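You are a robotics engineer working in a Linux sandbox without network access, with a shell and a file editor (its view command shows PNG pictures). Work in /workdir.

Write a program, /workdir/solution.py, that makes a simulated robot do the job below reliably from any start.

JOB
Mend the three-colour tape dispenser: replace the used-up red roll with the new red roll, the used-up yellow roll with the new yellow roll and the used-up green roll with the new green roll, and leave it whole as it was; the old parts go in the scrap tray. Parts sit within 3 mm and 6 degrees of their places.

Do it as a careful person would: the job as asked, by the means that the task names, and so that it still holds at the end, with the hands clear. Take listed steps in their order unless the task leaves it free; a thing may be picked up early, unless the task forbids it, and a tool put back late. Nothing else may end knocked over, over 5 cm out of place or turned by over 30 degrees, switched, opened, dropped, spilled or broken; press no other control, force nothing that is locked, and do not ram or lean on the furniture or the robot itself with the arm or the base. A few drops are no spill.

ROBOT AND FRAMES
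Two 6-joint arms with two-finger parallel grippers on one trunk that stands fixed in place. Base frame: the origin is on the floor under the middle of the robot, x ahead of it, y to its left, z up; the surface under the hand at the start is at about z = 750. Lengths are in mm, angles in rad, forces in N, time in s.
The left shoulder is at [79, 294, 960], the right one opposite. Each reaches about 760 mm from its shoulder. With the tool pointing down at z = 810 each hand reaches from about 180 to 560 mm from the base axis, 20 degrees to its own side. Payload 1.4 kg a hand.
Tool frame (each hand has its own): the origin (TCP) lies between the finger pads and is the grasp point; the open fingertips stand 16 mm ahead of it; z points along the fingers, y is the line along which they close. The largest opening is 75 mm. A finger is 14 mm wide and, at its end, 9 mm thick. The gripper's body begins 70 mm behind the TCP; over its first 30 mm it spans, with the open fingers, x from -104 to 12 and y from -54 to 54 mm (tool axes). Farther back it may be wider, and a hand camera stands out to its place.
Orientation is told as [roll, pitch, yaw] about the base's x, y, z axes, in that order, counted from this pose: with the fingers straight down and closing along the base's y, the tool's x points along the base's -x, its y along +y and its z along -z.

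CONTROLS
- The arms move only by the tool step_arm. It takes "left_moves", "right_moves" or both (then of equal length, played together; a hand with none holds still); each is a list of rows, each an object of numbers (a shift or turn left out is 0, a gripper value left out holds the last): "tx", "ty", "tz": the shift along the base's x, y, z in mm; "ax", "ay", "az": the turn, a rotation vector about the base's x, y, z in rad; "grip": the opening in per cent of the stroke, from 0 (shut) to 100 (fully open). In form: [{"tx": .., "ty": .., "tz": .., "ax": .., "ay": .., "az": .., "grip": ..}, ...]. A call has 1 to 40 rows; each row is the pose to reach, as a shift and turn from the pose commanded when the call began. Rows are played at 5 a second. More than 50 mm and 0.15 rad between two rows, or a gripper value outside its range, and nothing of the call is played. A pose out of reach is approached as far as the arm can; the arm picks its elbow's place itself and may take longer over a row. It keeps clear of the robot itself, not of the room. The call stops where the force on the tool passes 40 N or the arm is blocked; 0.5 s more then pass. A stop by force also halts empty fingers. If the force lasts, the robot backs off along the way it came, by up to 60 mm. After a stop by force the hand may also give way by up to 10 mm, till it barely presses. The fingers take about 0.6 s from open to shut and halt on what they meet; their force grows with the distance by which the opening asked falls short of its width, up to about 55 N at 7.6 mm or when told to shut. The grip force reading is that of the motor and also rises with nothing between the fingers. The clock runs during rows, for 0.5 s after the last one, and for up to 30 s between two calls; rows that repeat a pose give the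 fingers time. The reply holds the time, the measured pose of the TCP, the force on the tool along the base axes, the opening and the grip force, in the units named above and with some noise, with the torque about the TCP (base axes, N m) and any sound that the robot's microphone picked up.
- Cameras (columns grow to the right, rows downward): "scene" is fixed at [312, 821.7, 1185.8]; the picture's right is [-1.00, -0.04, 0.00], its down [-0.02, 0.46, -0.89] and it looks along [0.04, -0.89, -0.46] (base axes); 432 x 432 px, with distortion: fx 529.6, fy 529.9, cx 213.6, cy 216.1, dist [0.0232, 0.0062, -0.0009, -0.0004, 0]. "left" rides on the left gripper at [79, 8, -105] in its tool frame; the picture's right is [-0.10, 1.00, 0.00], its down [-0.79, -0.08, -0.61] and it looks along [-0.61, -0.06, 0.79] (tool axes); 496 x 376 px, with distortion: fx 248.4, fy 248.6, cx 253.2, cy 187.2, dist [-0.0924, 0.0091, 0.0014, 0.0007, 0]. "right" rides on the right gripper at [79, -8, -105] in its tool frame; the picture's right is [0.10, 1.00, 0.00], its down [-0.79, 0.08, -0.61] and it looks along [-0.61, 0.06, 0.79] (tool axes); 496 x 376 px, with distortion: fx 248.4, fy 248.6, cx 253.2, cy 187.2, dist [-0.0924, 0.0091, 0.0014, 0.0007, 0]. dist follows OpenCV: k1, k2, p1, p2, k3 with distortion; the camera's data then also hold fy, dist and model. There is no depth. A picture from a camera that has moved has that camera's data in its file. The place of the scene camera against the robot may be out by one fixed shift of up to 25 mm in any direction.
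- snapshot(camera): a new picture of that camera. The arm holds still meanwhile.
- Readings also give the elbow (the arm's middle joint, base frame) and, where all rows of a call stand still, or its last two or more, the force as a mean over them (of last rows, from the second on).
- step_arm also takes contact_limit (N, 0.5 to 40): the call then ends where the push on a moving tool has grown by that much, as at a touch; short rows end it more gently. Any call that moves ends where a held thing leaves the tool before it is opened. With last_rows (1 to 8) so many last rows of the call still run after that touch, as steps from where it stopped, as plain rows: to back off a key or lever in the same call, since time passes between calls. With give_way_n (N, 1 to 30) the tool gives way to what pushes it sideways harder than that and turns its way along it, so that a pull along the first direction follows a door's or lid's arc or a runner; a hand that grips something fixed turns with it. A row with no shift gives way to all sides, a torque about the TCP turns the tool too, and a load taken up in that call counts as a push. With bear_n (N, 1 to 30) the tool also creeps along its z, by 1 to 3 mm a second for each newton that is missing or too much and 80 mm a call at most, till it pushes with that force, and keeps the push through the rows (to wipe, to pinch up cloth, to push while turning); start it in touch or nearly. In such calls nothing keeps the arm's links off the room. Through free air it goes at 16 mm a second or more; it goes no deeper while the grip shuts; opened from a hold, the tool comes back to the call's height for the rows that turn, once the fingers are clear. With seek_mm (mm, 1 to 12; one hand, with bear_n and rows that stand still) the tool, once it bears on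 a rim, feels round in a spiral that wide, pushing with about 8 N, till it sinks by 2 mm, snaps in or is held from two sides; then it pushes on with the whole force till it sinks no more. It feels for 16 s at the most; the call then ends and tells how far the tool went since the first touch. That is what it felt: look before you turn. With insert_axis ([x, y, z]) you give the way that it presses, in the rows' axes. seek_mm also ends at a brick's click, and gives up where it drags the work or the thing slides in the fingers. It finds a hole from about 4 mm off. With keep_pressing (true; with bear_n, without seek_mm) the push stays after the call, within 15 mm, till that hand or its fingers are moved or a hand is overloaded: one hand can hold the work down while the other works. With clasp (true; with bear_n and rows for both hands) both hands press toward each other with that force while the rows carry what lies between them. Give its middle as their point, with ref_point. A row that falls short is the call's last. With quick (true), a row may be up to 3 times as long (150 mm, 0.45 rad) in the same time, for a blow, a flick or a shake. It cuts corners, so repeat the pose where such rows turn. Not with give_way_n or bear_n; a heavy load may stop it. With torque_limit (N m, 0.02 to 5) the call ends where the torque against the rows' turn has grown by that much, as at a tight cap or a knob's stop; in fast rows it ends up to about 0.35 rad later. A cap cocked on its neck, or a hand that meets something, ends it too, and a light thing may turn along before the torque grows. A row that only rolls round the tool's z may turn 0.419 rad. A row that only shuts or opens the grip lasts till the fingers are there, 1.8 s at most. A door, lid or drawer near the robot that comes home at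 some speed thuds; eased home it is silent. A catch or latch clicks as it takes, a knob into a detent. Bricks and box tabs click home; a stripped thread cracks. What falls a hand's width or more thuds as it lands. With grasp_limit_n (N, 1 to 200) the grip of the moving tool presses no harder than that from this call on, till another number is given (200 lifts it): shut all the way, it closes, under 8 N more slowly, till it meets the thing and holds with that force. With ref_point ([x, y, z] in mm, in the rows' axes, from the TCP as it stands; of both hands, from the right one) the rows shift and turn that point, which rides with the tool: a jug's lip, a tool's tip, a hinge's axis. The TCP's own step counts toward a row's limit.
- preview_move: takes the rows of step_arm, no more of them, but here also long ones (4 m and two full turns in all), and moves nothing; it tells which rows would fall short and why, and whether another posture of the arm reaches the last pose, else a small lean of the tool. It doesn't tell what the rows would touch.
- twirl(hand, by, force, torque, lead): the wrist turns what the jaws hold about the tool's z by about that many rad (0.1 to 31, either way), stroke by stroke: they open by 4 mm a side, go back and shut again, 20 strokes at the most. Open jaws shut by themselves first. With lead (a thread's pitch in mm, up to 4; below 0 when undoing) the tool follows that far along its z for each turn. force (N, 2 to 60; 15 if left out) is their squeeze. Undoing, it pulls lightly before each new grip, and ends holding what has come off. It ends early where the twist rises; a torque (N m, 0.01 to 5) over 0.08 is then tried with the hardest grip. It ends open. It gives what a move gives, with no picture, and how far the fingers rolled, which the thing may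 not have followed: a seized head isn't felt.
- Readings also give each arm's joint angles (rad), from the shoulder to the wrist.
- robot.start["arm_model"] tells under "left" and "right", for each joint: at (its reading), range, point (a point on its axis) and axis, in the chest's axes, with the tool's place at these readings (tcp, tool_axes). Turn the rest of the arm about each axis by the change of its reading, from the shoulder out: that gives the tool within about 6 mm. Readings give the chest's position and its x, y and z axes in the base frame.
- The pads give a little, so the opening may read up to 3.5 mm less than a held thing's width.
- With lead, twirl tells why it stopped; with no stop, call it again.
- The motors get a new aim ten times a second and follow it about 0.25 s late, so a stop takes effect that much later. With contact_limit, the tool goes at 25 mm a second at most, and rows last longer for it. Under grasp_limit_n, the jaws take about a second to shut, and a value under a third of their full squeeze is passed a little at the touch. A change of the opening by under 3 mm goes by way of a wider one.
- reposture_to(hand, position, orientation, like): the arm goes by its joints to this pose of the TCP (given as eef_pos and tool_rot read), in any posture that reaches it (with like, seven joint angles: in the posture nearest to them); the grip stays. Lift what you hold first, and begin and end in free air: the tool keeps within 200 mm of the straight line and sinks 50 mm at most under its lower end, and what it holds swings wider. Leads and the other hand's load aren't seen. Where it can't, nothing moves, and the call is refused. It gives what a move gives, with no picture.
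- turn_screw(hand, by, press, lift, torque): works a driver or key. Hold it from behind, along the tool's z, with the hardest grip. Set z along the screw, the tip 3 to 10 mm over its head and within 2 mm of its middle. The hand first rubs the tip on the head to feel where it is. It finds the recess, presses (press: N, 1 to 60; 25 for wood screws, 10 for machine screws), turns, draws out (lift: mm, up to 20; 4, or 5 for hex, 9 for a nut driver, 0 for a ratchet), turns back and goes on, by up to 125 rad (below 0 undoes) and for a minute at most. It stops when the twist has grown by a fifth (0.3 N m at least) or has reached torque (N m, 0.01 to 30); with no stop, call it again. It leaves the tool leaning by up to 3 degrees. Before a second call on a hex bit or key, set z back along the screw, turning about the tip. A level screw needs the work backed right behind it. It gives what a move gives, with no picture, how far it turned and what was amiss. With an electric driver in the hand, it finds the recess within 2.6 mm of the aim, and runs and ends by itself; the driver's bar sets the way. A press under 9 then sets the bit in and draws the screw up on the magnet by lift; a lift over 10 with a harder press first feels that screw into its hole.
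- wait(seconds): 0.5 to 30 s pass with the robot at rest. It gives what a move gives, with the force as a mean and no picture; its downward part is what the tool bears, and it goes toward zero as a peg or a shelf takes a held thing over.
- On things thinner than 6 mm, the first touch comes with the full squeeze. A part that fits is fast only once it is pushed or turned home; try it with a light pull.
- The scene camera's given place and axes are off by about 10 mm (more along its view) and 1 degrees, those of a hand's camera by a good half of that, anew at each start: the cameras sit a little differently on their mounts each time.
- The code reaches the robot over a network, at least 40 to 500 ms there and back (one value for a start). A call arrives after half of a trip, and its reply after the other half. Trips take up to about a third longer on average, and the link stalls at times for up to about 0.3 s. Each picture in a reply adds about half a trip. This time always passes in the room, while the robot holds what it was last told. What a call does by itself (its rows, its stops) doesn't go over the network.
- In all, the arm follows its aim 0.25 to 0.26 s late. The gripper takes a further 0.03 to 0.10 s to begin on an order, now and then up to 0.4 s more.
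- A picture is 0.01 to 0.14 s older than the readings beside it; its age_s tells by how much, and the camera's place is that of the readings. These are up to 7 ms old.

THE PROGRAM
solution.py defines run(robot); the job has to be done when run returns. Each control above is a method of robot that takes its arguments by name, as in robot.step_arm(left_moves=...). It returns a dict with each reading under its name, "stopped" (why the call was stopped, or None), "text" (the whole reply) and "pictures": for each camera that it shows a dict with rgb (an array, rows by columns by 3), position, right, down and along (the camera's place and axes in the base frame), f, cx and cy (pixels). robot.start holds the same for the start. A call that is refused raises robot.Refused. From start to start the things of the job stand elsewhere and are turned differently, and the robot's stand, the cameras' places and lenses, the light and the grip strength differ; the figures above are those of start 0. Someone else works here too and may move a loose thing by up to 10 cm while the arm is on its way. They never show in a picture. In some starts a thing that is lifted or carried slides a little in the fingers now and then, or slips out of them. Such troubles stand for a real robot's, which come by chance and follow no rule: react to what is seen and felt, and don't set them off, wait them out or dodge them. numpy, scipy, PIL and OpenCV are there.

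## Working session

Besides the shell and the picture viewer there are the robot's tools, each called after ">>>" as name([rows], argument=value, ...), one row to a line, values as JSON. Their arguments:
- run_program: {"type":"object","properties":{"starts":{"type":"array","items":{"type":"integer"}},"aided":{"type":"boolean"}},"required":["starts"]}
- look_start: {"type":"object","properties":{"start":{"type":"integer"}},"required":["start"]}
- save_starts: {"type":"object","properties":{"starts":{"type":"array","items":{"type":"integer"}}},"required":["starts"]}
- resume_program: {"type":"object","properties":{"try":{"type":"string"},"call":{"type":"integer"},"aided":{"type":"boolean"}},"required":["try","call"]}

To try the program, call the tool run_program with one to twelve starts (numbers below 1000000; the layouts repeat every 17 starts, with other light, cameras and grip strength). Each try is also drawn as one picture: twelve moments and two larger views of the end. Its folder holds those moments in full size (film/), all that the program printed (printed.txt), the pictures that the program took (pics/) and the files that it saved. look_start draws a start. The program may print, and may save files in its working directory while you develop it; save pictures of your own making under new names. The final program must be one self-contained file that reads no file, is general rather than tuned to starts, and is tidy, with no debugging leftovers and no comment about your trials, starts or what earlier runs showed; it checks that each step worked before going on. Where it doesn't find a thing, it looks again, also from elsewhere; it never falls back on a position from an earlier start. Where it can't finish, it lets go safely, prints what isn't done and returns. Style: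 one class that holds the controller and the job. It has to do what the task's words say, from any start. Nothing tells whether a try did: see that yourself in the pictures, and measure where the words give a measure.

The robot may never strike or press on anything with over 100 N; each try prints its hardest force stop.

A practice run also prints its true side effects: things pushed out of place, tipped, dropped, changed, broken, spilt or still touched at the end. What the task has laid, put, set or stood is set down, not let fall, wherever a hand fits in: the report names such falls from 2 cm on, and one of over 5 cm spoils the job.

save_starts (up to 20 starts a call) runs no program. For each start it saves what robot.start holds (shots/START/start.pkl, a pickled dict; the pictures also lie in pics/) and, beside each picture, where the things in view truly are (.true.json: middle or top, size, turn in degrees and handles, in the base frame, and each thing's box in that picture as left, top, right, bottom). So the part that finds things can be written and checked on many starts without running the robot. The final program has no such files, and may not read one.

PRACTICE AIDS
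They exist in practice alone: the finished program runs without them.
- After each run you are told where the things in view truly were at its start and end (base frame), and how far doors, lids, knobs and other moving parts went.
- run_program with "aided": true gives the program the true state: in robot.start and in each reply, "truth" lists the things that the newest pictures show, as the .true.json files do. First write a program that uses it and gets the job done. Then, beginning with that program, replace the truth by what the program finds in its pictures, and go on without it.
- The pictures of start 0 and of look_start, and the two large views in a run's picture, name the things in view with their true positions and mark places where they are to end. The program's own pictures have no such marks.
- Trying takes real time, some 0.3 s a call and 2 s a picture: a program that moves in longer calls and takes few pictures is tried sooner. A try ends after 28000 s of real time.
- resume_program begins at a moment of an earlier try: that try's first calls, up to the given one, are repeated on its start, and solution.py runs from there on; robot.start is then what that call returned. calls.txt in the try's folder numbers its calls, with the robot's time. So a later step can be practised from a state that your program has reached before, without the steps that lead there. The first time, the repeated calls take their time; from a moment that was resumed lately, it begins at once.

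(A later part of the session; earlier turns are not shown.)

```bash
cd /workdir && cat src/e_robot.py src/f_see.py
```

```text
# ------------------------------------------------------------------------------------ the robot

REACH_MARGIN = 0.12
SAFE_HEIGHT = TABLE + 110
DOWN = np.diag([-1.0, 1.0, -1.0])
TERM_DOUBT = np.radians([2, 2, 2, 2, 2, 2, 0, 0.3, 0.4, 2, 2, 2, 0, 0, 0, 0.4, 0.4, 0.4])
STANDS_OUT = PIN - HALF
SPARE = 16
CROWDED = 250
SIDE_GRIPS = [in_hand(tilt, along, 9) for tilt, along in ((113, -2), (119, 0), (125, 2))]
TOP_GRIPS = [in_hand(tilt, 0, 12) for tilt in (17, 25, 32, 39, 4, -8, -18)]
COLLAR_GRIPS = [in_hand(tilt, 14, 8) for tilt in (17, 25, 32)]
HANDOVER = axis_pose((400, 50, 905), (0.28, 0.77, 0.57), Z)


class Trouble(Exception):
    """A step did not go as it should."""


class Mender:
    """Both arms, what they know of the desk, and the job."""

    def __init__(self, robot):
        self.robot, start = robot, robot.start
        chest = pose(np.transpose(start["chest axes"]), start["chest position"])
        self.hands = [Record(name=name, arm=make_arm(start["arm_model"][name], chest), held=None,
                             camera=nominal_camera(name), terms=slice(18 * k, 18 * k + 18))
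                      for k, name in enumerate(SIDE)]
        self.left, self.right = self.hands
        self.left.other, self.right.other = self.right, self.left
        self.read(start)
        for hand in self.hands:
            hand.mount = inverse(hand.read) @ make_view(start["pictures"][hand.name]).camera
        # The joint errors of both arms and the dispenser's x, y and heading, with their covariance.
        self.belief = np.zeros(39)
        self.doubt = np.diag(np.r_[TERM_DOUBT, TERM_DOUBT, 50, 50, 0.3] ** 2)
        self.dispenser = self.tray = None
        self.sounds = ""
        self.rolls, self.scrap = {}, []
        self.bays = dict.fromkeys(COLOURS, CORE)
        self.bare = np.zeros(CELLS.shape[:2])

    # ---------------------------------------------------------------------------- moving

    def read(self, reply):
        for hand in self.hands:
            rotation = Rotation.from_euler("xyz", reply[hand.name + "_tool_rot"]).as_matrix() @ DOWN
            hand.read = pose(rotation, reply[hand.name + "_eef_pos"])
            hand.q = solve(hand.arm, hand.read, np.array(reply[hand.name + "_joint angles"])[hand.arm.used])[0]
            hand.width = reply[hand.name + "_gripper_width"]

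    def errors(self, hand, q):
        return joint_errors(self.belief[hand.terms], joint_loads(hand.arm, q))

    def tool(self, hand, q=None):
        """Where the tool truly is at these joint readings, as far as is known."""
        q = hand.q if q is None else q
        return forward(hand.arm, q + self.errors(hand, q))[0]

    def joints_for(self, hand, T, near=None):
        """The joint readings at which the tool truly has this pose, and their margin."""
        true, margin = solve(hand.arm, T, near)
        q = true - self.errors(hand, true - self.errors(hand, true))
        return q, min(margin, (q - hand.arm.range[:, 0]).min(), (hand.arm.range[:, 1] - q).min())

    def reaches(self, hand, T, rise=0):
        """Whether the hand can have this pose and rise straight from it, clear of the trunk."""
        q = None
        for height in np.linspace(0, rise, 3 if rise else 1):
            q, margin = self.joints_for(hand, shift(Z * height) @ T, q)
            if margin < REACH_MARGIN or not self.clear_of_trunk(hand, q):
                return False
        return True

    def clear_of_trunk(self, hand, q):
        return all(clearance(apply(T, HAND_POINTS), TRUNK) > room
                   for T, room in ((forward(hand.arm, q)[0], 13), (self.tool(hand, q), 3)))

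    def send(self, hand, path, opening=None, **options):
        """Play poses, given as they are to be read, as rows."""
        base, count = hand.read, int(np.ceil(len(path) / np.ceil(len(path) / 20)))
        for first in range(0, len(path), count):
            rows = []
            for T in path[first:first + count]:
                change = np.r_[T[:3, 3] - base[:3, 3], turn_of(T @ inverse(base))]
                rows.append(dict(zip(("tx", "ty", "tz", "ax", "ay", "az"), change.tolist())))
            if opening is not None:
                rows[0]["grip"] = float(min(100, 100 * opening / STROKE))
            reply = self.robot.step_arm(**{hand.name + "_moves": rows}, **options)
            self.read(reply)
            self.sounds += str(reply.get("heard"))
            if reply["stopped"]:
                raise Trouble(f"the {hand.name} arm stopped: {reply['stopped']}")
            base = T

    def line(self, hand, T, step=15, opening=None):
        """Move straight to a true pose."""
        goal = forward(hand.arm, self.joints_for(hand, T, hand.q)[0])[0]
        distance, turning = apart(hand.read, goal)
        count = int(max(distance / step, turning / 0.1)) + 1
        self.send(hand, [blend(hand.read, goal, (k + 1) / count) for k in range(count)], opening)

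    def settle(self, hand, T, within=1.0, tries=4):
        """Work off what the joints' friction leaves of the way; tell whether that succeeded."""
        for _ in range(tries):
            if apart(self.tool(hand), T)[0] < within:
                break
            self.line(hand, T)
        return apart(self.tool(hand), T)[0] < within + 2

    def approach(self, hand, T, way=Z, gaps=(22, 8), within=1.2):
        """Come to a pose from the given side, mending the course at each gap."""
        for gap in gaps:
            self.line(hand, shift(way * gap) @ T, 10)
        self.line(hand, T, 6)
        return self.settle(hand, T, within, 3)

    def withdraw(self, hand, way=Z, distance=50):
        self.line(hand, shift(way * distance) @ self.tool(hand), 10)

    def lowest(self, hand, T):
        return apply(T, HAND_POINTS)[:, 2].min() - (20 if hand.held else 0)

    def joint_path(self, hand, stops):
        """Joint readings from stop to stop, near enough to each other for rows."""
        path = []
        for a, b in zip(stops, stops[1:]):
            poses = [forward(hand.arm, q)[0] for q in np.linspace(a, b, 13)]
            steps = np.array([apart(A, B) for A, B in zip(poses, poses[1:])])
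            path += list(np.linspace(a, b, int(12 * (steps / (32 if hand.held else 42, 0.13)).max()) + 2)[1:])
        return path

    def travel(self, hand, T, opening=None):
        """Go to a pose by the joints, above everything on the desk."""
        now = self.tool(hand)
        if norm(now[:2, 3] - T[:2, 3]) < 25 and apart(now, T)[1] < 0.6:
            return self.line(hand, T, 25, opening)
        goal, margin = self.joints_for(hand, T)
        if margin < 0:
            raise Trouble(f"a place is out of the {hand.name} arm's reach")
        for extra in (0, 25, 50, 80, 120):
            stops = []
            for end, q in ((now, hand.q), (T, goal)):
                rise = max(0, SAFE_HEIGHT - self.lowest(hand, end)) + extra
                outward = (end[:3, 3] - hand.arm.points[0]) * (1, 1, 0)
                way = Z + unit(outward) * np.interp(norm(outward), (230, 280, 460, 540), (0.4, 0, 0, -0.5))
                stops.append(self.joints_for(hand, shift(way * rise) @ end, q)[0] if rise else q)
            if all(self.lowest(hand, self.tool(hand, q)) > SAFE_HEIGHT - 12 and self.clear_of_trunk(hand, q)
                   for q in np.linspace(*stops, 10)):
                break
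        path = self.joint_path(hand, [hand.q, *stops, goal])
        self.send(hand, [forward(hand.arm, q)[0] for q in path], opening)
        if not self.settle(hand, T, 10, 1):
            raise Trouble(f"the {hand.name} hand did not get where it should")

    def park(self, hand):
        side = SIDE[hand.name]
        T = shift((330, 340 * side, 970)) @ spin(Z, 10 * side) @ pose(DOWN) @ spin(Y, -10)
        if apart(self.tool(hand), T)[0] > 30:
            self.travel(hand, T)

    def open(self, hand, opening):
        hand.held = None
        self.send(hand, [hand.read], opening)

    def shut(self, hand, thing, place):
        """Grip a thing gently, and make sure by the opening that it is what the fingers hold."""
        self.send(hand, [hand.read], 0, grasp_limit_n=thing.force)
        if not -4 < hand.width - 2 * thing.radius < 2:
            width = hand.width
            self.open(hand, 2 * thing.radius + 16)
            raise Trouble(f"the {hand.name} hand closed to {width} mm on the {thing.name}")
        hand.held, hand.holds = thing, self.between_pads(inverse(self.tool(hand)) @ place, True)

    @staticmethod
    def between_pads(T, centred=False):
        """The nearest pose that the pads allow to a round thing, with its y along the tool's."""
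        axis = T[:3, 0] * (1, 0, 1)
        return axis_pose(T[:3, 3] * (1, not centred, 1), axis, np.cross(axis, Y))

    # ---------------------------------------------------------------------------- seeing

    def view_from(self, hand, picture):
        view = make_view(picture)
        view.hand, view.width = hand, hand.width
        view.q = solve(hand.arm, view.camera @ inverse(hand.mount), hand.q)[0]
        view.other = (hand.other.q, hand.other.width)
        return self.placed(view)

    def placed(self, view):
        """Give a hand's view its true place, and the hands that block it."""
        hand = view.hand
        view.camera = self.tool(hand, view.q) @ hand.camera
        other = inverse(view.camera) @ self.tool(hand.other, view.other[0])
        view.solids = (moved(inverse(hand.camera), hand_solids(view.width, 1.0))
                       + moved(other, hand_solids(view.other[1], 1.5)))
        return view

    def snap(self, hand):
        return self.view_from(hand, self.robot.snapshot(camera=hand.name)["pictures"][hand.name])

    def look(self, hand):
        """Take a picture; measure what the hand holds, and learn the arm's errors where possible."""
        view = self.snap(hand)
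        hand.q, hand.read = view.q, forward(hand.arm, view.q)[0]
        blocked = []
        if hand.held:
            found = fit(view, hand.held.model, inverse(hand.camera) @ hand.holds, 8, 0.15)
            if found.score > 0.55:
                hand.holds = self.between_pads(hand.camera @ found.T)
            blocked = moved(inverse(hand.camera) @ hand.holds, hand.held.solids)
        view.solids += blocked
        view.dispenser = self.spot_dispenser(view, self.dispenser)
        if view.dispenser:
            self.learn(view, view.dispenser)
            self.placed(view).solids += blocked
            self.dispenser = view.camera @ view.dispenser.T
        return view

    def measure(self, view, model, guess, slack, play, keep=3):
        found = fit(view, model, inverse(view.camera) @ guess, slack, play, keep)
        found.place = view.camera @ found.T
        return found

    def best(self, view, model, guesses, slack, play, score, count):
        """The best of the fits from several guesses, if it is good enough."""
        fits = [self.measure(view, model, guess, slack, play, 2) for guess in guesses]
        return max((f for f in fits if f.score > score and f.count > count),
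                   key=lambda f: f.score * f.count, default=None)

    def dispenser_model(self, _eye):
        filled = [cylinder(radius + 1, BAY[colour] - SPINDLE, BAY[colour] + SPINDLE) if radius == CORE
                  else cylinder(radius + 1, BAY[colour] - HALF - 2, BAY[colour] + HALF + 2)
                  for colour, radius in self.bays.items() if radius]
        return DISPENSER_EDGES, DISPENSER_SOLIDS + filled

    def spot_dispenser(self, view, expected=None):
        found = None
        if expected is not None:
            found = self.best(view, self.dispenser_model, [expected], 10, 0.05, 0.66, 120)
        return found or self.best(view, self.dispenser_model, dispenser_guesses(view), 15, 0.08, 0.66, 200)

    def spot_tray(self, view):
        return self.best(view, tray_model, tray_guesses(view), 20, 0.06, 0.7, 45)

    def spot_roll(self, view, colour):
        guesses = [axis_pose(place, Z, X) for place in roll_guesses(view, colour)]
        return self.best(view, ring_model(colour, ROLL), guesses, 22, 0.05, 0.65, 55)

    def learn(self, view, found):
        """Update the joint errors from a sight of the dispenser, which stands level on the desk."""
        hand, loads = view.hand, joint_loads(view.hand.arm, view.q)
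        moved_since = np.diag(np.r_[np.zeros(36), 60, 60, 0.4] ** 2)
        for doubt in (self.doubt, self.doubt + moved_since):
            belief = self.belief
            for _ in range(3):
                tool, points, axes = forward(hand.arm, view.q + joint_errors(belief[hand.terms], loads))
                seen = tool @ hand.camera @ found.T
                stands = pose(turn(Z * belief[38]), (*belief[36:38], TABLE + AXLE_HEIGHT))
                miss = np.r_[seen[:3, 3] - stands[:3, 3], turn_of(seen @ inverse(stands))]
                J = np.r_[np.cross(axes, seen[:3, 3] - points).T, axes.T]
                H = np.zeros((6, 39))
                H[:, hand.terms] = np.c_[J, J * loads, J * np.tanh(loads / 0.1)]
                H[[0, 1, 5], [36, 37, 38]] = -1
                axes = np.kron(np.eye(2), (tool @ hand.camera)[:3, :3])
                S = (H @ doubt @ H.T + 4 * axes @ found.spread @ axes.T + J @ J.T * 0.0015 ** 2
                     + np.diag(np.repeat([0.5, 0.003], 3) ** 2))
                surprise = H @ (belief - self.belief) - miss
                gain = doubt @ H.T @ np.linalg.inv(S)
                belief = self.belief + gain @ surprise
            if surprise @ np.linalg.solve(S, surprise) < 40:
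                self.belief, self.doubt = belief, doubt - gain @ S @ gain.T
                return

    def viewpoints(self, hand, target, distances):
        """Poses of a hand, high above the desk, from which its camera sees a point over the fingers."""
        heading = target - hand.arm.points[0]
        for distance in distances:
            for yaw, lean, side in lattice((90, 45), (25, 25), (20, 20)):
                T = (spin(Z, np.degrees(np.arctan2(heading[1], heading[0])) + yaw) @ pose(DOWN)
                     @ spin(X, side) @ spin(Y, -lean - 5))
                T = shift(target - apply(T @ hand.camera, unit([0, -0.3, 1]) * distance)) @ T
                crowded = norm(T[:2, 3] - self.tool(hand.other)[:2, 3]) < 260
                if self.lowest(hand, T) > SAFE_HEIGHT and not crowded and self.reaches(hand, T):
                    yield T

    def calibrate(self, hand, views):
        """Look at the dispenser from unlike postures, to place the camera and learn the joints' errors."""
        middle = apply(self.dispenser, (0, 23, 0))
        choices = [(T, self.joints_for(hand, T)[0]) for T in self.viewpoints(hand, middle, (230, 320))]
        for _ in range(min(4, len(choices))):
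            T, _ = max(choices, key=lambda c: min(norm((c[1] - v.q) * (2, 2, 1, 1, 1, 0.5)) for v in views))
            self.travel(hand, T)
            views.append(self.snap(hand))
        self.park(hand)
        views.append(self.snap(hand))
        fits = []
        for view in views:
            view.solids = []
            fits.append(fit(view, finger_model(view.width), inverse(hand.camera), 14, 0.008))
        fits = sorted(fits, key=lambda f: -f.score * f.count)[:3]
        hand.camera = inverse(blend(blend(fits[0].T, fits[1].T, 0.5), fits[-1].T, 1 / 3))
        for view in views:
            found = self.spot_dispenser(self.placed(view), self.dispenser)
            if found:
                self.learn(view, found)
                self.dispenser = self.placed(view).camera @ found.T

    def note(self, views):
        """Note where the views show the scrap tray, the new rolls and bare desk."""
        def surest(fits):
            return max(filter(None, fits), key=lambda f: f.score ** 2 * f.count / f.T[2, 3], default=None)
        tray = surest(self.spot_tray(view) for view in views)
        if tray:
            self.tray = tray.place
        for colour in COLOURS:
            roll = self.bays[colour] != ROLL and surest(self.spot_roll(view, colour) for view in views)
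            if roll:
                self.rolls[colour] = roll.place[:3, 3]
        for view in views:
            seen, bare = bare_cells(view)
            self.bare += 4.0 * bare - seen

    def survey(self):
        """Find the dispenser and calibrate both arms on it."""
        pictures = self.robot.start["pictures"]
        views = {hand.name: [self.view_from(hand, pictures[hand.name])] for hand in self.hands}
        scene = make_view(pictures["scene"])
        found = self.spot_dispenser(views["right"][0]) or self.spot_dispenser(views["left"][0]) \
            or self.spot_dispenser(scene)
        self.dispenser = found.place
        self.belief[36:] = *found.place[:2, 3], np.arctan2(found.place[1, 0], found.place[0, 0])
        self.park(self.left)
        for hand in (self.right, self.left):
            self.calibrate(hand, views[hand.name])
        self.note([self.placed(view) for view in views["left"] + views["right"]])
        self.views = views
```

```bash
cd /workdir && cat src/g_job.py dev.py
```

```text
    # ---------------------------------------------------------------------------- planning

    def relief(self):
        """How high things may stand on each cell of the desk."""
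        heights = np.where(self.bare > 0, 0.0, 40.0)
        cells = np.dstack([CELLS, np.full(heights.shape, TABLE)])
        if self.tray is not None:
            beyond = (np.abs(apply(inverse(self.tray), cells)[..., :2]) - TRAY.half).max(2)
            heights[beyond < 10] = TRAY.rim
            heights[beyond < -10] = 0
        for places, radius in ((self.rolls.values(), ROLL), (self.scrap, CORE)):
            for place in places:
                heights[np.linalg.norm(CELLS - place[:2], axis=2) < radius + 5] = 24
        local = apply(inverse(self.dispenser), cells)
        heights[(np.abs(local[..., 0]) < 96) & (np.abs(local[..., 1] - 23) < 84)] = 72
        return heights

    def from_above(self, hand, place, grips, radius=ROLL, heights=None):
        """The reachable tool pose, with one of these grips on an upright round thing, that keeps the
        hand clearest of the things around it; None if there is none."""
        heights = self.relief() if heights is None else heights
        heights = heights * (np.linalg.norm(CELLS - place[:2], axis=2) > radius + 8)
        outline, options = hand_points(2 * radius + SPARE), []
        for rank, grip in enumerate(grips):
            for yaw in range(-120, 121, 20):
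                T = axis_pose(place, Z, hand.arm.points[0] - place) @ spin(X, yaw) @ inverse(grip)
                points = apply(T, outline)
                below = heights[cell_of(points)]
                crowding = np.maximum(0, TABLE + below + 5 - points[:, 2])[below > 0].sum()
                cost = crowding + 20 * rank + 0.3 * abs(yaw) + 5 * max(0, 25 - clearance(points, TRUNK))
                options.append(Record(T=T, grip=grip, crowding=crowding, cost=cost))
        options.sort(key=lambda option: option.cost)
        return next((option for option in options if self.reaches(hand, option.T, 60)), None)

    def workable(self, place, heights=None):
        """Whether the left hand can put a spindle into a roll at this place, and take the roll."""
        plans = (self.from_above(self.left, place + Z * lift, TOP_GRIPS[:3], ROLL, heights)
                 for lift in (0, 2 * STANDS_OUT))
        return all(plan and plan.crowding < CROWDED for plan in plans)

    def scrap_spot(self):
        """A free place in the scrap tray, in the tray's frame."""
        heights, options = self.relief(), []
        for x, y in sorted(lattice((50, 25), (24, 24)).tolist(), key=lambda p: abs(p[1]) / 2 - abs(p[0])):
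            place = np.r_[apply(self.tray, (x, y, 0))[:2], TABLE + TRAY.floor + HALF]
            if all(norm((place - other)[:2]) > 46 for other in self.scrap):
                plan = self.from_above(self.left, place, [self.left.holds], CORE, heights)
                if plan:
                    options.append((plan.crowding, x, y))
                    if plan.crowding < 20:
                        break
        if not options:
            raise Trouble("no free place in the scrap tray is in reach")
        return np.array([*min(options)[1:], 0])

    def at_bay(self, colour, grips):
        """The reachable tool pose, as upright as may be, that has a held thing in a bay."""
        for side in (0, -8, 8, -16, 16, -22, 22):
            for grip in grips:
                if self.reaches(self.right, self.bay(colour) @ spin(X, side) @ inverse(grip), 50):
                    return spin(X, side), grip
        raise Trouble(f"the {colour} bay is out of reach")

    def bay(self, colour):
        return self.dispenser @ shift(X * BAY[colour])

    def free_spot(self, colour, grip):
        """A bare place on the desk that both hands reach with room to spare."""
        heights = self.relief()
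        room = cv2.distanceTransform(np.uint8(heights == 0), cv2.DIST_L2, 5) * CELL
        corners = [apply(self.dispenser, lattice((89, 89), (77, 77), (0, 1)) + (0, 23, 0)),
                   apply(self.tray, lattice((75, 75), (55, 55), (0, 1)))]
        edge = min([c[:, 0].min() for c in corners] + [place[0] - ROLL for place in self.rolls.values()])
        stretch = np.max([np.linalg.norm(CELLS - hand.arm.points[0][:2], axis=2) for hand in self.hands], 0)
        merit = np.minimum(room, 65) - 0.25 * np.maximum(stretch - 480, 0)
        merit[(room < ROLL + 8) | (CELLS[..., 0] < max(edge + ROLL, 240)) | (stretch > 640)] = -np.inf
        for _ in range(12):
            cell = np.unravel_index(merit.argmax(), merit.shape)
            if merit[cell] == -np.inf:
                break
            spot = np.r_[CELLS[cell], TABLE + HALF]
            if self.from_above(self.right, spot, [grip], ROLL, heights) and self.workable(spot, heights):
                return spot
            merit[np.linalg.norm(CELLS - spot[:2], axis=2) < 25] = -np.inf
        raise Trouble(f"there is no free place for the new {colour} roll")

    # ---------------------------------------------------------------------------- the job

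    def over(self, hand, place, grips, radius, find, rise=55):
        """Go above an upright thing and look for it; returns its place and the plan to reach it."""
        for _ in range(3):
            plan = self.from_above(hand, place, grips, radius)
            if plan is None:
                raise Trouble(f"a place is out of the {hand.name} arm's reach")
            self.travel(hand, shift(Z * rise) @ plan.T, None if hand.held else 2 * radius + SPARE)
            seen = find(self.look(hand), place)
            if seen is None:
                raise Trouble("a thing is not where it was")
            plan.T, change, place = shift(seen - place) @ plan.T, norm(seen - place), seen
            if change < 18:
                return place, plan
        raise Trouble("a thing does not stay in its place")

    def finder(self, thing):
        def find(view, place):
            found = self.measure(view, thing.model, axis_pose(place, Z, X), 16, 0.03)
            return found.place[:3, 3] if found.score > 0.55 else None
        return find

    def pick(self, hand, thing, place, grips, held=None, height=0):
        """Take an upright thing from above and lift it."""
        held = held or thing
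        place, plan = self.over(hand, place, grips, thing.radius, self.finder(thing))
        if not self.approach(hand, plan.T):
            raise Trouble(f"something keeps the {hand.name} hand from the {held.name}")
        self.shut(hand, held, axis_pose(place + Z * height, Z, X))
        self.withdraw(hand)
        return place

    def put_down(self, hand, T):
        self.approach(hand, T, gaps=(20,), within=2)
        self.open(hand, 2 * hand.held.radius + SPARE)
        self.withdraw(hand)

    def stage(self, colour):
        """Bring the new roll to where the left hand can work on it."""
        if self.workable(self.rolls[colour]):
            return
        self.park(self.left)
        self.pick(self.right, new_roll(colour), self.rolls[colour], TOP_GRIPS)
        del self.rolls[colour]
        spot = self.free_spot(colour, self.right.holds)
        plan = self.from_above(self.right, spot, [self.right.holds])
        self.travel(self.right, shift(Z * 55) @ plan.T)
        self.look(self.right)
        self.put_down(self.right, plan.T @ plan.grip @ inverse(self.right.holds))
        self.rolls[colour] = spot

    def take_out(self, colour):
        """Lift the used-up roll with its spindle out of its bay."""
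        hand, core = self.right, used_core(colour)
        self.park(self.left)
        side, grip = self.at_bay(colour, SIDE_GRIPS)
        self.travel(hand, shift(Z * 45) @ self.bay(colour) @ side @ inverse(grip), 2 * CORE + 14)
        view = self.look(hand)
        if not view.dispenser:
            raise Trouble("the dispenser is not where it was")
        place = self.bay(colour) @ side
        self.measure(view, core.model, place, 5, 0.03)
        self.approach(hand, place @ inverse(grip))
        self.shut(hand, core, place)
        self.withdraw(hand)
        self.bays[colour] = 0
        self.look(hand)

    def hand_over(self, giver, grip):
        """Pass a ring on: the right hand holds it from the side, the left from the collar's end."""
        taker, thing = giver.other, giver.held
        frames = {"right": HANDOVER, "left": HANDOVER @ spin(X, -97)}
        self.travel(giver, frames[giver.name] @ inverse(giver.holds))
        self.look(giver)
        place = self.tool(giver) @ giver.holds @ inverse(frames[giver.name]) @ frames[taker.name]
        ways = {"left": place[:3, 0], "right": (place @ inverse(frames[taker.name]) @ HANDOVER)[:3, 2]}
        way = ways[taker.name]
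        self.travel(taker, shift(way * 75) @ place @ inverse(grip), 2 * thing.radius + 13)
        for gap, slack in ((75, 15), (32, 5)):
            if gap < 75:
                self.line(taker, shift(way * gap) @ place @ inverse(grip))
            found = self.measure(self.look(taker), thing.model, place, slack, 0.04)
            if found.score < 0.5:
                raise Trouble(f"the {taker.name} hand does not see the {thing.name}")
            place = found.place
        self.approach(taker, place @ inverse(grip), way, (20, 8), 2)
        self.shut(taker, thing, place)
        released = self.tool(giver) @ giver.holds
        self.open(giver, 2 * thing.radius + 15)
        if giver is self.left:
            self.push_home(released)
        self.withdraw(giver, ways[giver.name], 70)
        self.park(giver)
        self.look(taker)

    def push_home(self, place):
        """Push on the collar with the left fingertips till the spindle snaps into the roll."""
        hand, axis = self.left, place[:3, 0]
        touch = place @ inverse(in_hand(17, SPINDLE, 16))
        self.line(hand, shift(axis * 16) @ touch, 10)
        self.send(hand, [hand.read], 11)
        self.settle(hand, shift(axis * 10) @ touch, 1.5, 2)
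        self.sounds = ""
        for depth in (4, 12, 20, 28, 36, 44):
            self.line(hand, shift(axis * -depth) @ touch, 6)
            if "snap" in self.sounds:
                return

    def scrap_core(self, colour):
        """Stand the used-up roll in the scrap tray; the tray's floor pushes the spindle half out."""
        hand = self.left
        spot, height = self.scrap_spot(), TABLE + TRAY.floor + HALF

        def find(view, _):
            found = self.measure(view, tray_model, self.tray, 20, 0.03)
            if found.score < 0.6:
                return None
            self.tray = found.place
            return np.r_[apply(self.tray, spot)[:2], height]
        place, plan = self.over(hand, np.r_[apply(self.tray, spot)[:2], height], [hand.holds], CORE, find, 60)
        self.put_down(hand, shift(Z) @ plan.T @ plan.grip @ inverse(hand.holds))
        self.scrap.append(place)

    def draw_spindle(self, colour):
        plan = self.from_above(self.left, self.rolls[colour] + Z * STANDS_OUT, COLLAR_GRIPS)
        grip = shift(plan.grip[:3, 0] * -STANDS_OUT) @ plan.grip
        self.scrap[-1] = self.pick(self.left, used_core(colour, STANDS_OUT), self.scrap[-1], [grip],
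                                   BARE_SPINDLE, STANDS_OUT)
        self.look(self.left)

    def thread(self, colour):
        """Put the spindle into the new roll, nose first, till its pin stands on the desk."""
        hand, roll = self.left, new_roll(colour)
        grip = hand.holds @ shift(-X * STANDS_OUT)
        place, plan = self.over(hand, self.rolls[colour], [grip], ROLL, self.finder(roll))

        def aim(gap):
            T = plan.T @ plan.grip
            return pose(T[:3, :3], place + Z * (STANDS_OUT + gap)) @ inverse(hand.holds)
        self.line(hand, aim(30))
        place = self.finder(roll)(self.look(hand), place)
        if not self.approach(hand, aim(1), gaps=(23, 19, 16, 9), within=2.5):
            raise Trouble("the spindle does not go in")
        self.open(hand, 2 * COLLAR + 17)
        self.withdraw(hand, distance=30)
        self.rolls[colour] = place

    def lift_roll(self, colour):
        self.pick(self.left, new_roll(colour, STANDS_OUT), self.rolls[colour], TOP_GRIPS[:3], new_roll(colour, 0))
        del self.rolls[colour]
        self.look(self.left)

    def seat(self, colour):
        """Lower the new roll with its spindle into the bay."""
        hand = self.right
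        side, _ = self.at_bay(colour, [hand.holds])

        def aim(gap, along=-1.0):
            return self.bay(colour) @ shift((along, 0, gap)) @ side @ inverse(hand.holds)
        self.travel(hand, aim(52))
        self.look(hand)
        self.line(hand, aim(38))
        self.look(hand)
        if not self.approach(hand, aim(0), gaps=(34, 31, 28, 22, 12), within=1.5):
            raise Trouble("the roll does not go in")
        self.settle(hand, aim(0, 1.0))
        self.look(hand)
        self.open(hand, 2 * ROLL + 12)
        self.withdraw(hand)
        self.bays[colour] = ROLL
        self.measure(self.look(hand), new_roll(colour, 0).model, self.bay(colour), 8, 0.1)

    def mend(self):
        self.survey()
        for colour in COLOURS:
            self.stage(colour)
            self.take_out(colour)
            self.hand_over(self.right, in_hand(17, 0, 15))
            self.scrap_core(colour)
            self.draw_spindle(colour)
            self.thread(colour)
            self.lift_roll(colour)
            self.hand_over(self.left, SIDE_GRIPS[0])
            self.seat(colour)
        self.park(self.right)


def run(robot):
    Mender(robot).mend()
# development wrapper: logs, overlays and truth comparison around the real program
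import glob,os,pickle,time,traceback,sys
SRC=''.join(open(f).read() for f in sorted(glob.glob('/workdir/src/[a-z]_*.py')))
open('/tmp/built.py','w').write(SRC)
exec(compile(SRC,'/tmp/built.py','exec'))
np.set_printoptions(precision=1,suppress=True,linewidth=200)
G=Record(log=None,n=0,t=0,truth={},view=None,fits=[],calls=[],step='')
def say(*a):
    if G.log: print(f'[{G.n} t{G.t:.0f}]',*a,file=G.log,flush=True)
def draw(v,fits,s=2):
    im=cv2.resize((np.clip(v.image/200,0,1)**.75*255).astype(np.uint8),None,fx=s,fy=s,interpolation=cv2.INTER_CUBIC)
    for f in fits:
        if not hasattr(f,'pixels'): continue
        for q,g in zip(f.pixels,f.good):
            cv2.circle(im,tuple(((q+.5)*s*16-8).astype(int).tolist()),12,(0,255,255) if g else (255,0,255),-1,cv2.LINE_AA,4)
    return im
VIEWS=[]
_fit=fit
def fit(view,model,guess,slack,play,keep=3):
    f=_fit(view,model,guess,slack,play,keep)
    if not hasattr(view,'fits'): view.fits=[];VIEWS.append(view)
    view.fits.append(f);f.guess=guess
    return f
def flush(keep=0):
    while len(VIEWS)>keep:
        v=VIEWS.pop(0)
        if hasattr(v,'n'): cv2.imwrite(f'dbg/{v.n:03d}_{v.hand.name[0]}.jpg',draw(v,[f for f in v.fits if f.score>.35] or v.fits)[...,::-1],[1,88]);save(G.m,v)
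class Spy:
    def __init__(s,r): s.r=r;s.start=r.start;s.Refused=r.Refused;s.keep(r.start)
    def keep(s,res):
        for t in res.get('truth',[]):
            if 'centre' in t and t['name']!='ribbed spindle': G.truth[t['name']]=t
        sp=[t for t in res.get('truth',[]) if t['name']=='ribbed spindle']
        if 'truth' in res: G.spindles=sp;G.fresh=res['truth']
        G.t=res.get('t',G.t)
    def __getattr__(s,k):
        def call(**kw):
            res=getattr(s.r,k)(**kw);G.n+=1;s.keep(res)
            odd=[l[:200] for l in res['text'].split('\n') if any(w in l for w in('reach','heard','short','left the','slip','meet'))]
            if odd or res.get('stopped'): say('!!',k,res.get('stopped'),odd)
            G.calls.append((k,kw,{a:b for a,b in res.items() if a!='pictures'}))
            return res
        return call
def tru(name):
    t=G.truth.get(name);return None if t is None else np.array(t['centre'])
def desc(T): return f'{T[:3,3]} ax{np.round(T[:3,0]*100).astype(int)}'
class Dev(Mender):
    def view_from(s,hand,picture):
        v=super().view_from(hand,picture);v.n=G.n;v.picture=picture;v.truth=getattr(G,'fresh',None);return v
    def learn(s,view,found):
        b=s.belief.copy();seen=view.camera@found.T
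        stands=pose(turn(Z*b[38]),(*b[36:38],795))
        super().learn(view,found)
        say(f'  learn {view.hand.name} v{view.n} {found.score:.2f}/{found.count} miss',seen[:3,3]-stands[:3,3],np.degrees(turn_of(seen@inverse(stands))),'REJECTED' if (b==s.belief).all() else '')
    def look(s,hand):
        before=hand.holds if hand.held else None
        v=super().look(hand)
        if hand.held:
            f=v.fits[0];raw=hand.camera@f.T
            say(f'  held {hand.held.name} {f.score:.2f}/{f.count}',desc(raw),'was',desc(before),'w',hand.width)
        v.step=G.step;v.held=hand.held and hand.held.name;v.holds=getattr(hand,'holds',None)
        return v
    def measure(s,view,model,guess,slack,play,keep=3):
        f=super().measure(view,model,guess,slack,play,keep)
        if sys._getframe(1).f_code.co_name not in('<listcomp>','best'): say(f'  measure v{getattr(view,"n","")} {f.score:.2f}/{f.count}',desc(f.place),'off',f.place[:3,3]-guess[:3,3],f'{angle(f.place[:3,0],guess[:3,0]):.1f}deg')
        return f
    def settle(s,hand,T,*a,**k):
        n=G.n;ok=super().settle(hand,T,*a,**k);now=s.tool(hand)
        say(f'  settle {hand.name} {G.n-n} calls err',now[:3,3]-T[:3,3],f'{np.degrees(apart(now,T)[1]):.1f}deg',ok);return ok
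    def shut(s,hand,thing,place):
        try: return super().shut(hand,thing,place)
        finally: say(f'  shut {hand.name} on {thing.name} w',hand.width,'f',G.calls[-1][2][hand.name+'_gripper_force'])
def save(s,v):
    hand=v.hand
    pickle.dump(dict(picture=v.picture,hand=hand.name,q=v.q,width=v.width,other=v.other,camera=v.camera,mount=hand.camera,solids=v.solids,truth=v.truth,step=getattr(v,'step',''),
        held=getattr(v,'held',None),holds=getattr(v,'holds',None),fits=[(f.T,f.guess,f.score,f.count) for f in getattr(v,'fits',[])],dispenser=s.dispenser),open(f'dbg/{v.n:03d}_{hand.name[0]}.pkl','wb'))
def traced(name):
    base=getattr(Mender,name)
    def f(s,*a,**k):
        G.step=name;say('==',name,*[getattr(x,'name',x) for x in a if not isinstance(x,(np.ndarray,list))])
        try: r=base(s,*a,**k)
        except Trouble as e: say('TROUBLE in',name,e);raise
        if name=='survey':
            for h in s.hands:
                say('cam',h.name,h.camera[:3,3],'terms',np.degrees(s.belief[h.terms]).round(2).tolist())
            say('dispenser',desc(s.dispenser),tru('used-up yellow roll'),'tray',s.tray is not None and desc(s.tray),tru('scrap tray'))
            for c in COLOURS: say(c,s.rolls.get(c),tru(c+' roll'))
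            cv2.imwrite('dbg/bare.png',np.uint8(255-s.relief()[::-1,::-1]*3))
        flush(2);return r
    setattr(Dev,name,f)
for name in STEPS if 'STEPS' in globals() else 'survey stage take_out hand_over scrap_core draw_spindle thread lift_roll seat push_home inspect recover search pick put_down'.split():
    if hasattr(Mender,name): traced(name)
def run(robot):
    os.makedirs('dbg',exist_ok=True);G.log=open('log.txt','w');t0=time.process_time()
    m=Dev(Spy(robot));G.m=m
    try: m.mend()
    except Trouble as e: say('END',e)
    except Exception: say(traceback.format_exc()[-900:])
    flush();pickle.dump(G.calls,open('calls.pkl','wb'));say('cpu',time.process_time()-t0)
```

```bash
cd /workdir && ls runs | tail -20; ls runs/017_start12 runs/017_start12/dbg | head -60; cat mont.py; cat L; cat C; cat t_hand.py; cat lk.py
```

```text
007_start14
007_start8
008_start0
008_start14
008_start8
009_start12
010_start12
011_start6
012_start12
013_start12
014_start12
015_start12
016_start0
016_start3
017_start12
017_start13
017_start14
017_start4
017_start6
017_start8
runs/017_start12:
calls.pkl
calls.txt
dbg
film.png
log.txt
printed.txt
solution.py

runs/017_start12/dbg:
000_l.jpg
000_l.pkl
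000_r.jpg
000_r.pkl
003_r.jpg
003_r.pkl
006_r.jpg
006_r.pkl
008_r.jpg
008_r.pkl
011_r.jpg
011_r.pkl
013_r.jpg
013_r.pkl
015_l.jpg
015_l.pkl
018_l.jpg
018_l.pkl
020_l.jpg
020_l.pkl
022_l.jpg
022_l.pkl
024_l.jpg
024_l.pkl
026_r.jpg
026_r.pkl
034_r.jpg
034_r.pkl
043_r.jpg
043_r.pkl
049_r.jpg
049_r.pkl
052_r.jpg
052_r.pkl
054_l.jpg
054_l.pkl
056_l.jpg
056_l.pkl
066_l.jpg
066_l.pkl
068_l.jpg
068_l.pkl
077_l.jpg
077_l.pkl
080_r.jpg
080_r.pkl
086_r.jpg
086_r.pkl
088_r.jpg
088_r.pkl
import sys
from PIL import Image, ImageDraw
def mont(files,out,cols=2,scale=1.0,crop=None,labels=None):
    ims=[Image.open(f).convert('RGB') if isinstance(f,str) else Image.fromarray(f) for f in files]
    if crop: ims=[i.crop(crop) for i in ims]
    ims=[i.resize((int(i.width*scale),int(i.height*scale)),Image.BICUBIC) for i in ims]
    w=max(i.width for i in ims);h=max(i.height for i in ims)
    W=Image.new('RGB',(w*cols,h*((len(ims)+cols-1)//cols)))
    for k,i in enumerate(ims):
        lab=labels[k] if labels else (files[k].split('/')[-1] if isinstance(files[k],str) else str(k))
        ImageDraw.Draw(i).text((3,3),lab,fill=(255,255,0))
        W.paste(i,((k%cols)*w,(k//cols)*h))
    W.save(out)
if __name__=='__main__':
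    out,cols,scale=sys.argv[1],int(sys.argv[2]),float(sys.argv[3])
    fs=sys.argv[4:]; crop=None
    if ',' in fs[0]: crop=tuple(map(int,fs[0].split(','))); fs=fs[1:]
    mont(fs,out,cols,scale,crop)
#!/bin/bash
# show the log of a run: L run[:start] [from] [count]
r=${1%%:*}; s=${1#*:}; [ "$s" = "$1" ] && s='*'
grep -v "  learn\|cam \|0 calls" runs/$(printf %03d $((10#$r)))_start$s/log.txt | tail -n +${2:-1} | head -n ${3:-500} | cut -c1-170
#!/usr/bin/env python3
# calls of a run: C run first last
import sys,glob,pickle,numpy as np
np.set_printoptions(precision=1,suppress=True,linewidth=200)
c=pickle.load(open(glob.glob(f'/workdir/runs/{int(sys.argv[1].split(":")[0]):03d}_start{(sys.argv[1]+":*").split(":")[1]}/calls.pkl')[0],'rb'))
names=sys.argv[4:]
for i in range(int(sys.argv[2])-1,min(len(c),int(sys.argv[3]))):
    k,kw,r=c[i]
    if 't' not in r:
        print(i+1,k,[(t['name'],t['centre'],t.get('tilt')) for t in r.get('truth',[]) if any(n in t['name'] for n in names) and 'centre' in t]);continue
    mv=[(h,len(kw[h+'_moves']),np.array([kw[h+'_moves'][-1][a] for a in('tx','ty','tz')]),kw[h+'_moves'][0].get('grip')) for h in('left','right') if h+'_moves' in kw]
    print(i+1,f"t{r['t']:.0f}",*[f'{h[0]}{n} {d} g{g if g is None else round(g)}' for h,n,d,g in mv],'|',*[f"{h[0].upper()} {np.array(r[h+'_eef_pos'])} F{np.array(r[h+'_force']).round().astype(int)} w{r[h+'_gripper_width']}" for h in('left','right')],r['stopped'] or '')
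from lk import *
def finger_hull(width,kind):
    out=[]
    for side in(-1,1):
        parts={'3':(FINGER[:4],FINGER[2:6],FINGER[4:]),'hull':(FINGER,),'2':(FINGER[:6],FINGER[4:])}[kind]
        for part in parts: out.append(np.array([(x,side*(width/2+k*t),z) for x,z,t in part for k in(0,1)]))
    out.append(lattice((58,58),(58,58),(20,20))+(-46,0,-80))
    return out
from scipy.optimize import linprog
def gap(A,B):
    "signed distance proxy between hulls of point sets"
    PA,PB=solid(A),solid(B);P=np.r_[PA,PB]
    r=linprog([0,0,0,1],A_ub=np.c_[P[:,:3],-np.ones(len(P))],b_ub=-P[:,3],bounds=[(None,None)]*4);return 2*r.x[3],r.x[:3]
def clear(Rh,Lh,wR,wL,kind,g=0,quarter=-90,who='L'):
    "R holds at Rh, L at Lh; thing frame"
    TR=inverse(Rh);TL=spin(X,quarter)@inverse(Lh)
    if who=='L': TL=shift(X*g)@TL
    else: TR=shift(Z*g)@TR
    return min(((*gap(apply(TR,a),apply(TL,b)),i,j) for i,a in enumerate(finger_hull(wR,kind)) for j,b in enumerate(finger_hull(wL,kind))),key=lambda r:r[0])
if __name__=='__main__':
    Rh=axis_pose((-3.9,0,9.7),(-.91,0,.41),np.cross((-.91,0,.41),Y))
    for kind in('3','2','hull'):
        for g in(0,4,8,12,16):
            r=clear(Rh,TOP_GRIPS[0],33.4,49,kind,g);print(kind,g,round(r[0],1),r[1],r[2:])
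# offline helper: load a saved look and try fits on it
import pickle,sys,numpy as np,cv2
import dev
from dev import *
def load(p):
    d=pickle.load(open(p,'rb'));v=make_view(d['picture']);v.camera=d['camera'];v.solids=list(d['solids']);v.d=d;return v
def show(v,items,out,s=6,box=None,pad=45):
    im=cv2.resize((np.clip(v.image/200,0,1)**.6*255).astype(np.uint8),None,fx=s,fy=s,interpolation=cv2.INTER_CUBIC)
    allp=[]
    for it in items:
        if isinstance(it,tuple):
            p,px,n,c=visible_edges(v,it[0],it[1]);good=[None]*len(px)
        else:
            if not hasattr(it,'pixels'): continue
            px,good=it.pixels,it.good
        allp+=list(px)
        for q,g in zip(px,good):
            cv2.circle(im,tuple(((q+.5)*s*16-8).astype(int).tolist()),24,(255,255,0) if g is None else (0,255,255) if g else (255,0,255),-1,cv2.LINE_AA,4)
    if box is None:
        c=np.mean(allp,0);box=[c[0]-pad,c[1]-pad,c[0]+pad,c[1]+pad]
    x0,y0,x1,y1=[max(0,int(b*s)) for b in box]
    im=im[y0:y1,x0:x1]
    if out: cv2.imwrite(out,im[...,::-1])
    return im
```

View /workdir/start0/pics/000_scene.png

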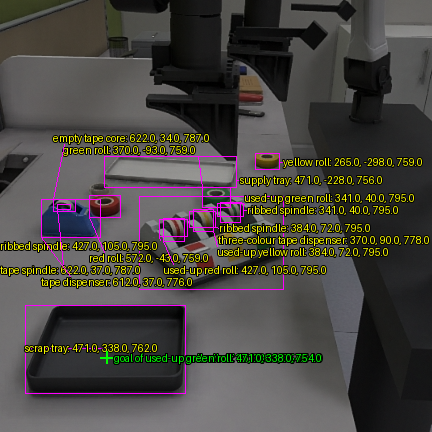

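```bash
cd /workdir && ./L 17:12 | sed -n 1,70p; python3 mont.py v/a.jpg 2 0.8 runs/017_start12/dbg/052_r.jpg runs/017_start12/dbg/054_l.jpg runs/017_start12/dbg/056_l.jpg runs/017_start12/dbg/066_l.jpg
```

```text
[0 t0] == survey
[24 t55] dispenser [313.3  40.8 793.3] ax[63 77  0] [314.  35. 795.] tray [413.5 288.1 750.3] ax[-91  42   0] [415. 280. 762.]
[24 t55] red [ 237.4 -136.6  759.4] [ 232. -138.  759.]
[24 t55] yellow [ 417.9 -124.3  749.1] [ 416. -126.  759.]
[24 t55] green [ 327.  -274.1  758.3] [ 324. -271.  763.]
[24 t55] CASE A3
[24 t55] == stage red
[24 t55] == pick right new red roll
[26 t90]   measure v26 0.92/182 [ 234.6 -133.6  757.7] ax[ -1  -1 100] off [-2.9  3.  -1.7] 0.5deg
[30 t95]   settle right 1 calls err [-0.   0.4 -0.1] 0.3deg True
[31 t97]   shut right on new red roll w 53.1 f 14.4
[34 t103]   held new red roll 0.99/165 [-2.2 -0.1 13.4] ax[-63   1 -78] was [ 0.4  0.  11.8] ax[-63   0 -78] w 53.1
[34 t103] == put_down right
[39 t110]   settle right 3 calls err [ 0.3 -1.1 -1.4] 0.4deg True
[41 t113] == take_out red
[43 t115]   measure v43 0.89/108 [347.8  80.4 793.4] ax[63 77 -2] off [ 0.4  0.3 -0.3] 1.0deg
[47 t121]   shut right on used-up red roll w 33.1 f 12.9
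[49 t123]   held used-up red roll 0.88/72 [-4.8 -0.1 10. ] ax[-91   1  41] was [-2.5  0.   8.9] ax[-92   0  39] w 33.1
[49 t123] == hand_over right
[51 t128]   settle right 1 calls err [-0.  -1.9 -2.2] 0.2deg True
[52 t128]   held used-up red roll 0.99/81 [-4.7 -0.1  9.9] ax[-91   0  41] was [-4.8 -0.1 10. ] ax[-91   0  41] w 33.1
[54 t132]   measure v54 0.72/73 [398.6  46.  903.5] ax[29 76 58] off [ 0.2 -0.8  1.3] 1.0deg
[56 t135]   measure v56 0.71/70 [398.5  45.8 903.8] ax[31 75 59] off [-0.1 -0.2  0.3] 1.3deg
[61 t141]   settle left 2 calls err [ 1.8  0.5 -0.3] 0.7deg True
[62 t143]   shut left on used-up red roll w 33.5 f 8.3
[66 t150]   held used-up red roll 0.78/100 [-2.5 -0.3 21.6] ax[-25   3 -97] was [-4.8 -0.   9.5] ax[-27   0 -96] w 33.5
[66 t150] == scrap_core red
[68 t154]   held used-up red roll 0.79/100 [-2.  -0.1 21.1] ax[-26   3 -96] was [-2.5 -0.3 21.6] ax[-25   0 -97] w 33.5
[68 t154]   measure v68 0.98/51 [409.1 286.5 746.2] ax[-91  42   1] off [-4.4 -1.6 -4.1] 0.9deg
[68 t154] == put_down left
[71 t160] !! step_arm None ['heard: pop']
[73 t162]   settle left 3 calls err [-0.8 -1.2 -2.3] 0.4deg True
[75 t165] == draw_spindle red
[75 t165] == pick left used-up red roll spindle 15.0
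[77 t166]   measure v77 0.49/62 [453.1 263.9 767.8] ax[  0   0 100] off [-1.4 -1.8  4.3] 0.3deg
[77 t166] TROUBLE in pick a thing is not where it was
[77 t166] TROUBLE in draw_spindle a thing is not where it was
[77 t166] NATURAL a thing is not where it was
[77 t166] CASE A2
[77 t166] == take_out yellow
[80 t173]   measure v80 0.89/106 [313.6  38.7 794.3] ax[63 77 -2] off [-0.  -0.1  0.2] 1.3deg
[84 t179]   shut right on used-up yellow roll w 33.1 f 11.6
[86 t181]   held used-up yellow roll 0.87/71 [-5.3 -0.1  9.7] ax[-92   0  40] was [-3.2 -0.   8.4] ax[-92   0  39] w 33.1
[86 t181] == hand_over right
[88 t185]   held used-up yellow roll 0.96/78 [-5.5 -0.1  9.8] ax[-92  -1  40] was [-5.3 -0.1  9.7] ax[-92   0  40] w 33.1
[90 t189]   measure v90 0.76/80 [402.4  50.3 912.1] ax[30 75 60] off [ 0.7 -1.6  0.6] 1.6deg
[92 t192]   measure v92 0.69/69 [402.2  50.4 912.7] ax[31 74 60] off [-0.3  0.1  0.6] 1.0deg
[98 t199]   settle left 3 calls err [ 2.   1.1 -3.4] 0.9deg False
[99 t201]   shut left on used-up yellow roll w 33.4 f 7.2
[103 t208]   held used-up yellow roll 0.75/97 [ 2.8 -0.1 19.9] ax[-26   0 -96] was [-1.5 -0.  13.4] ax[-29   0 -96] w 32.7
[103 t208] == scrap_core yellow
[105 t212]   held used-up yellow roll 0.82/107 [ 3.5 -0.1 18.9] ax[-32   0 -95] was [ 2.8 -0.1 19.9] ax[-26   0 -96] w 32.7
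[105 t212]   measure v105 0.93/69 [407.6 287.5 747.5] ax[-91  41   2] off [-1.5  1.   1.3] 0.5deg
[105 t212] == put_down left
[107 t217] !! step_arm None ['heard: pop']
[109 t220] == draw_spindle yellow
[109 t220] == pick left used-up yellow roll spindle 15.0
[111 t221]   measure v111 0.73/95 [361.9 306.9 762.6] ax[  0   0 100] off [-0.2 -1.2 -0.9] 0.1deg
[115 t229]   shut left on spindle w 28.9 f 14.1
[117 t230]   held spindle 0.73/41 [ 7.9 -0.7 20.9] ax[-42  -2 -91] was [ 5.1  0.  20. ] ax[-42   0 -91] w 28.9
[122 t238] DROP spindle [356.1 282.3 845.9] -> None [([462.0, 256.0, 777.0], 162), ([442.0, 308.0, 768.0], 96)]
[123 t240] CASE A1
[123 t240] == take_out green
[125 t244]   measure v125 0.89/108 [278.4  -1.8 794.1] ax[63 78 -2] off [ 0.2  0.3 -0.1] 1.0deg
[131 t250]   settle right 3 calls err [-0.8 -0.8 -1.2] 0.2deg True
[133 t257]   shut right on used-up green roll w 49.7 f 0.0
[133 t257] TROUBLE in take_out the right hand closed to 37.8 mm on the used-up green roll
[133 t257] NATURAL the right hand closed to 37.8 mm on the used-up green roll
```

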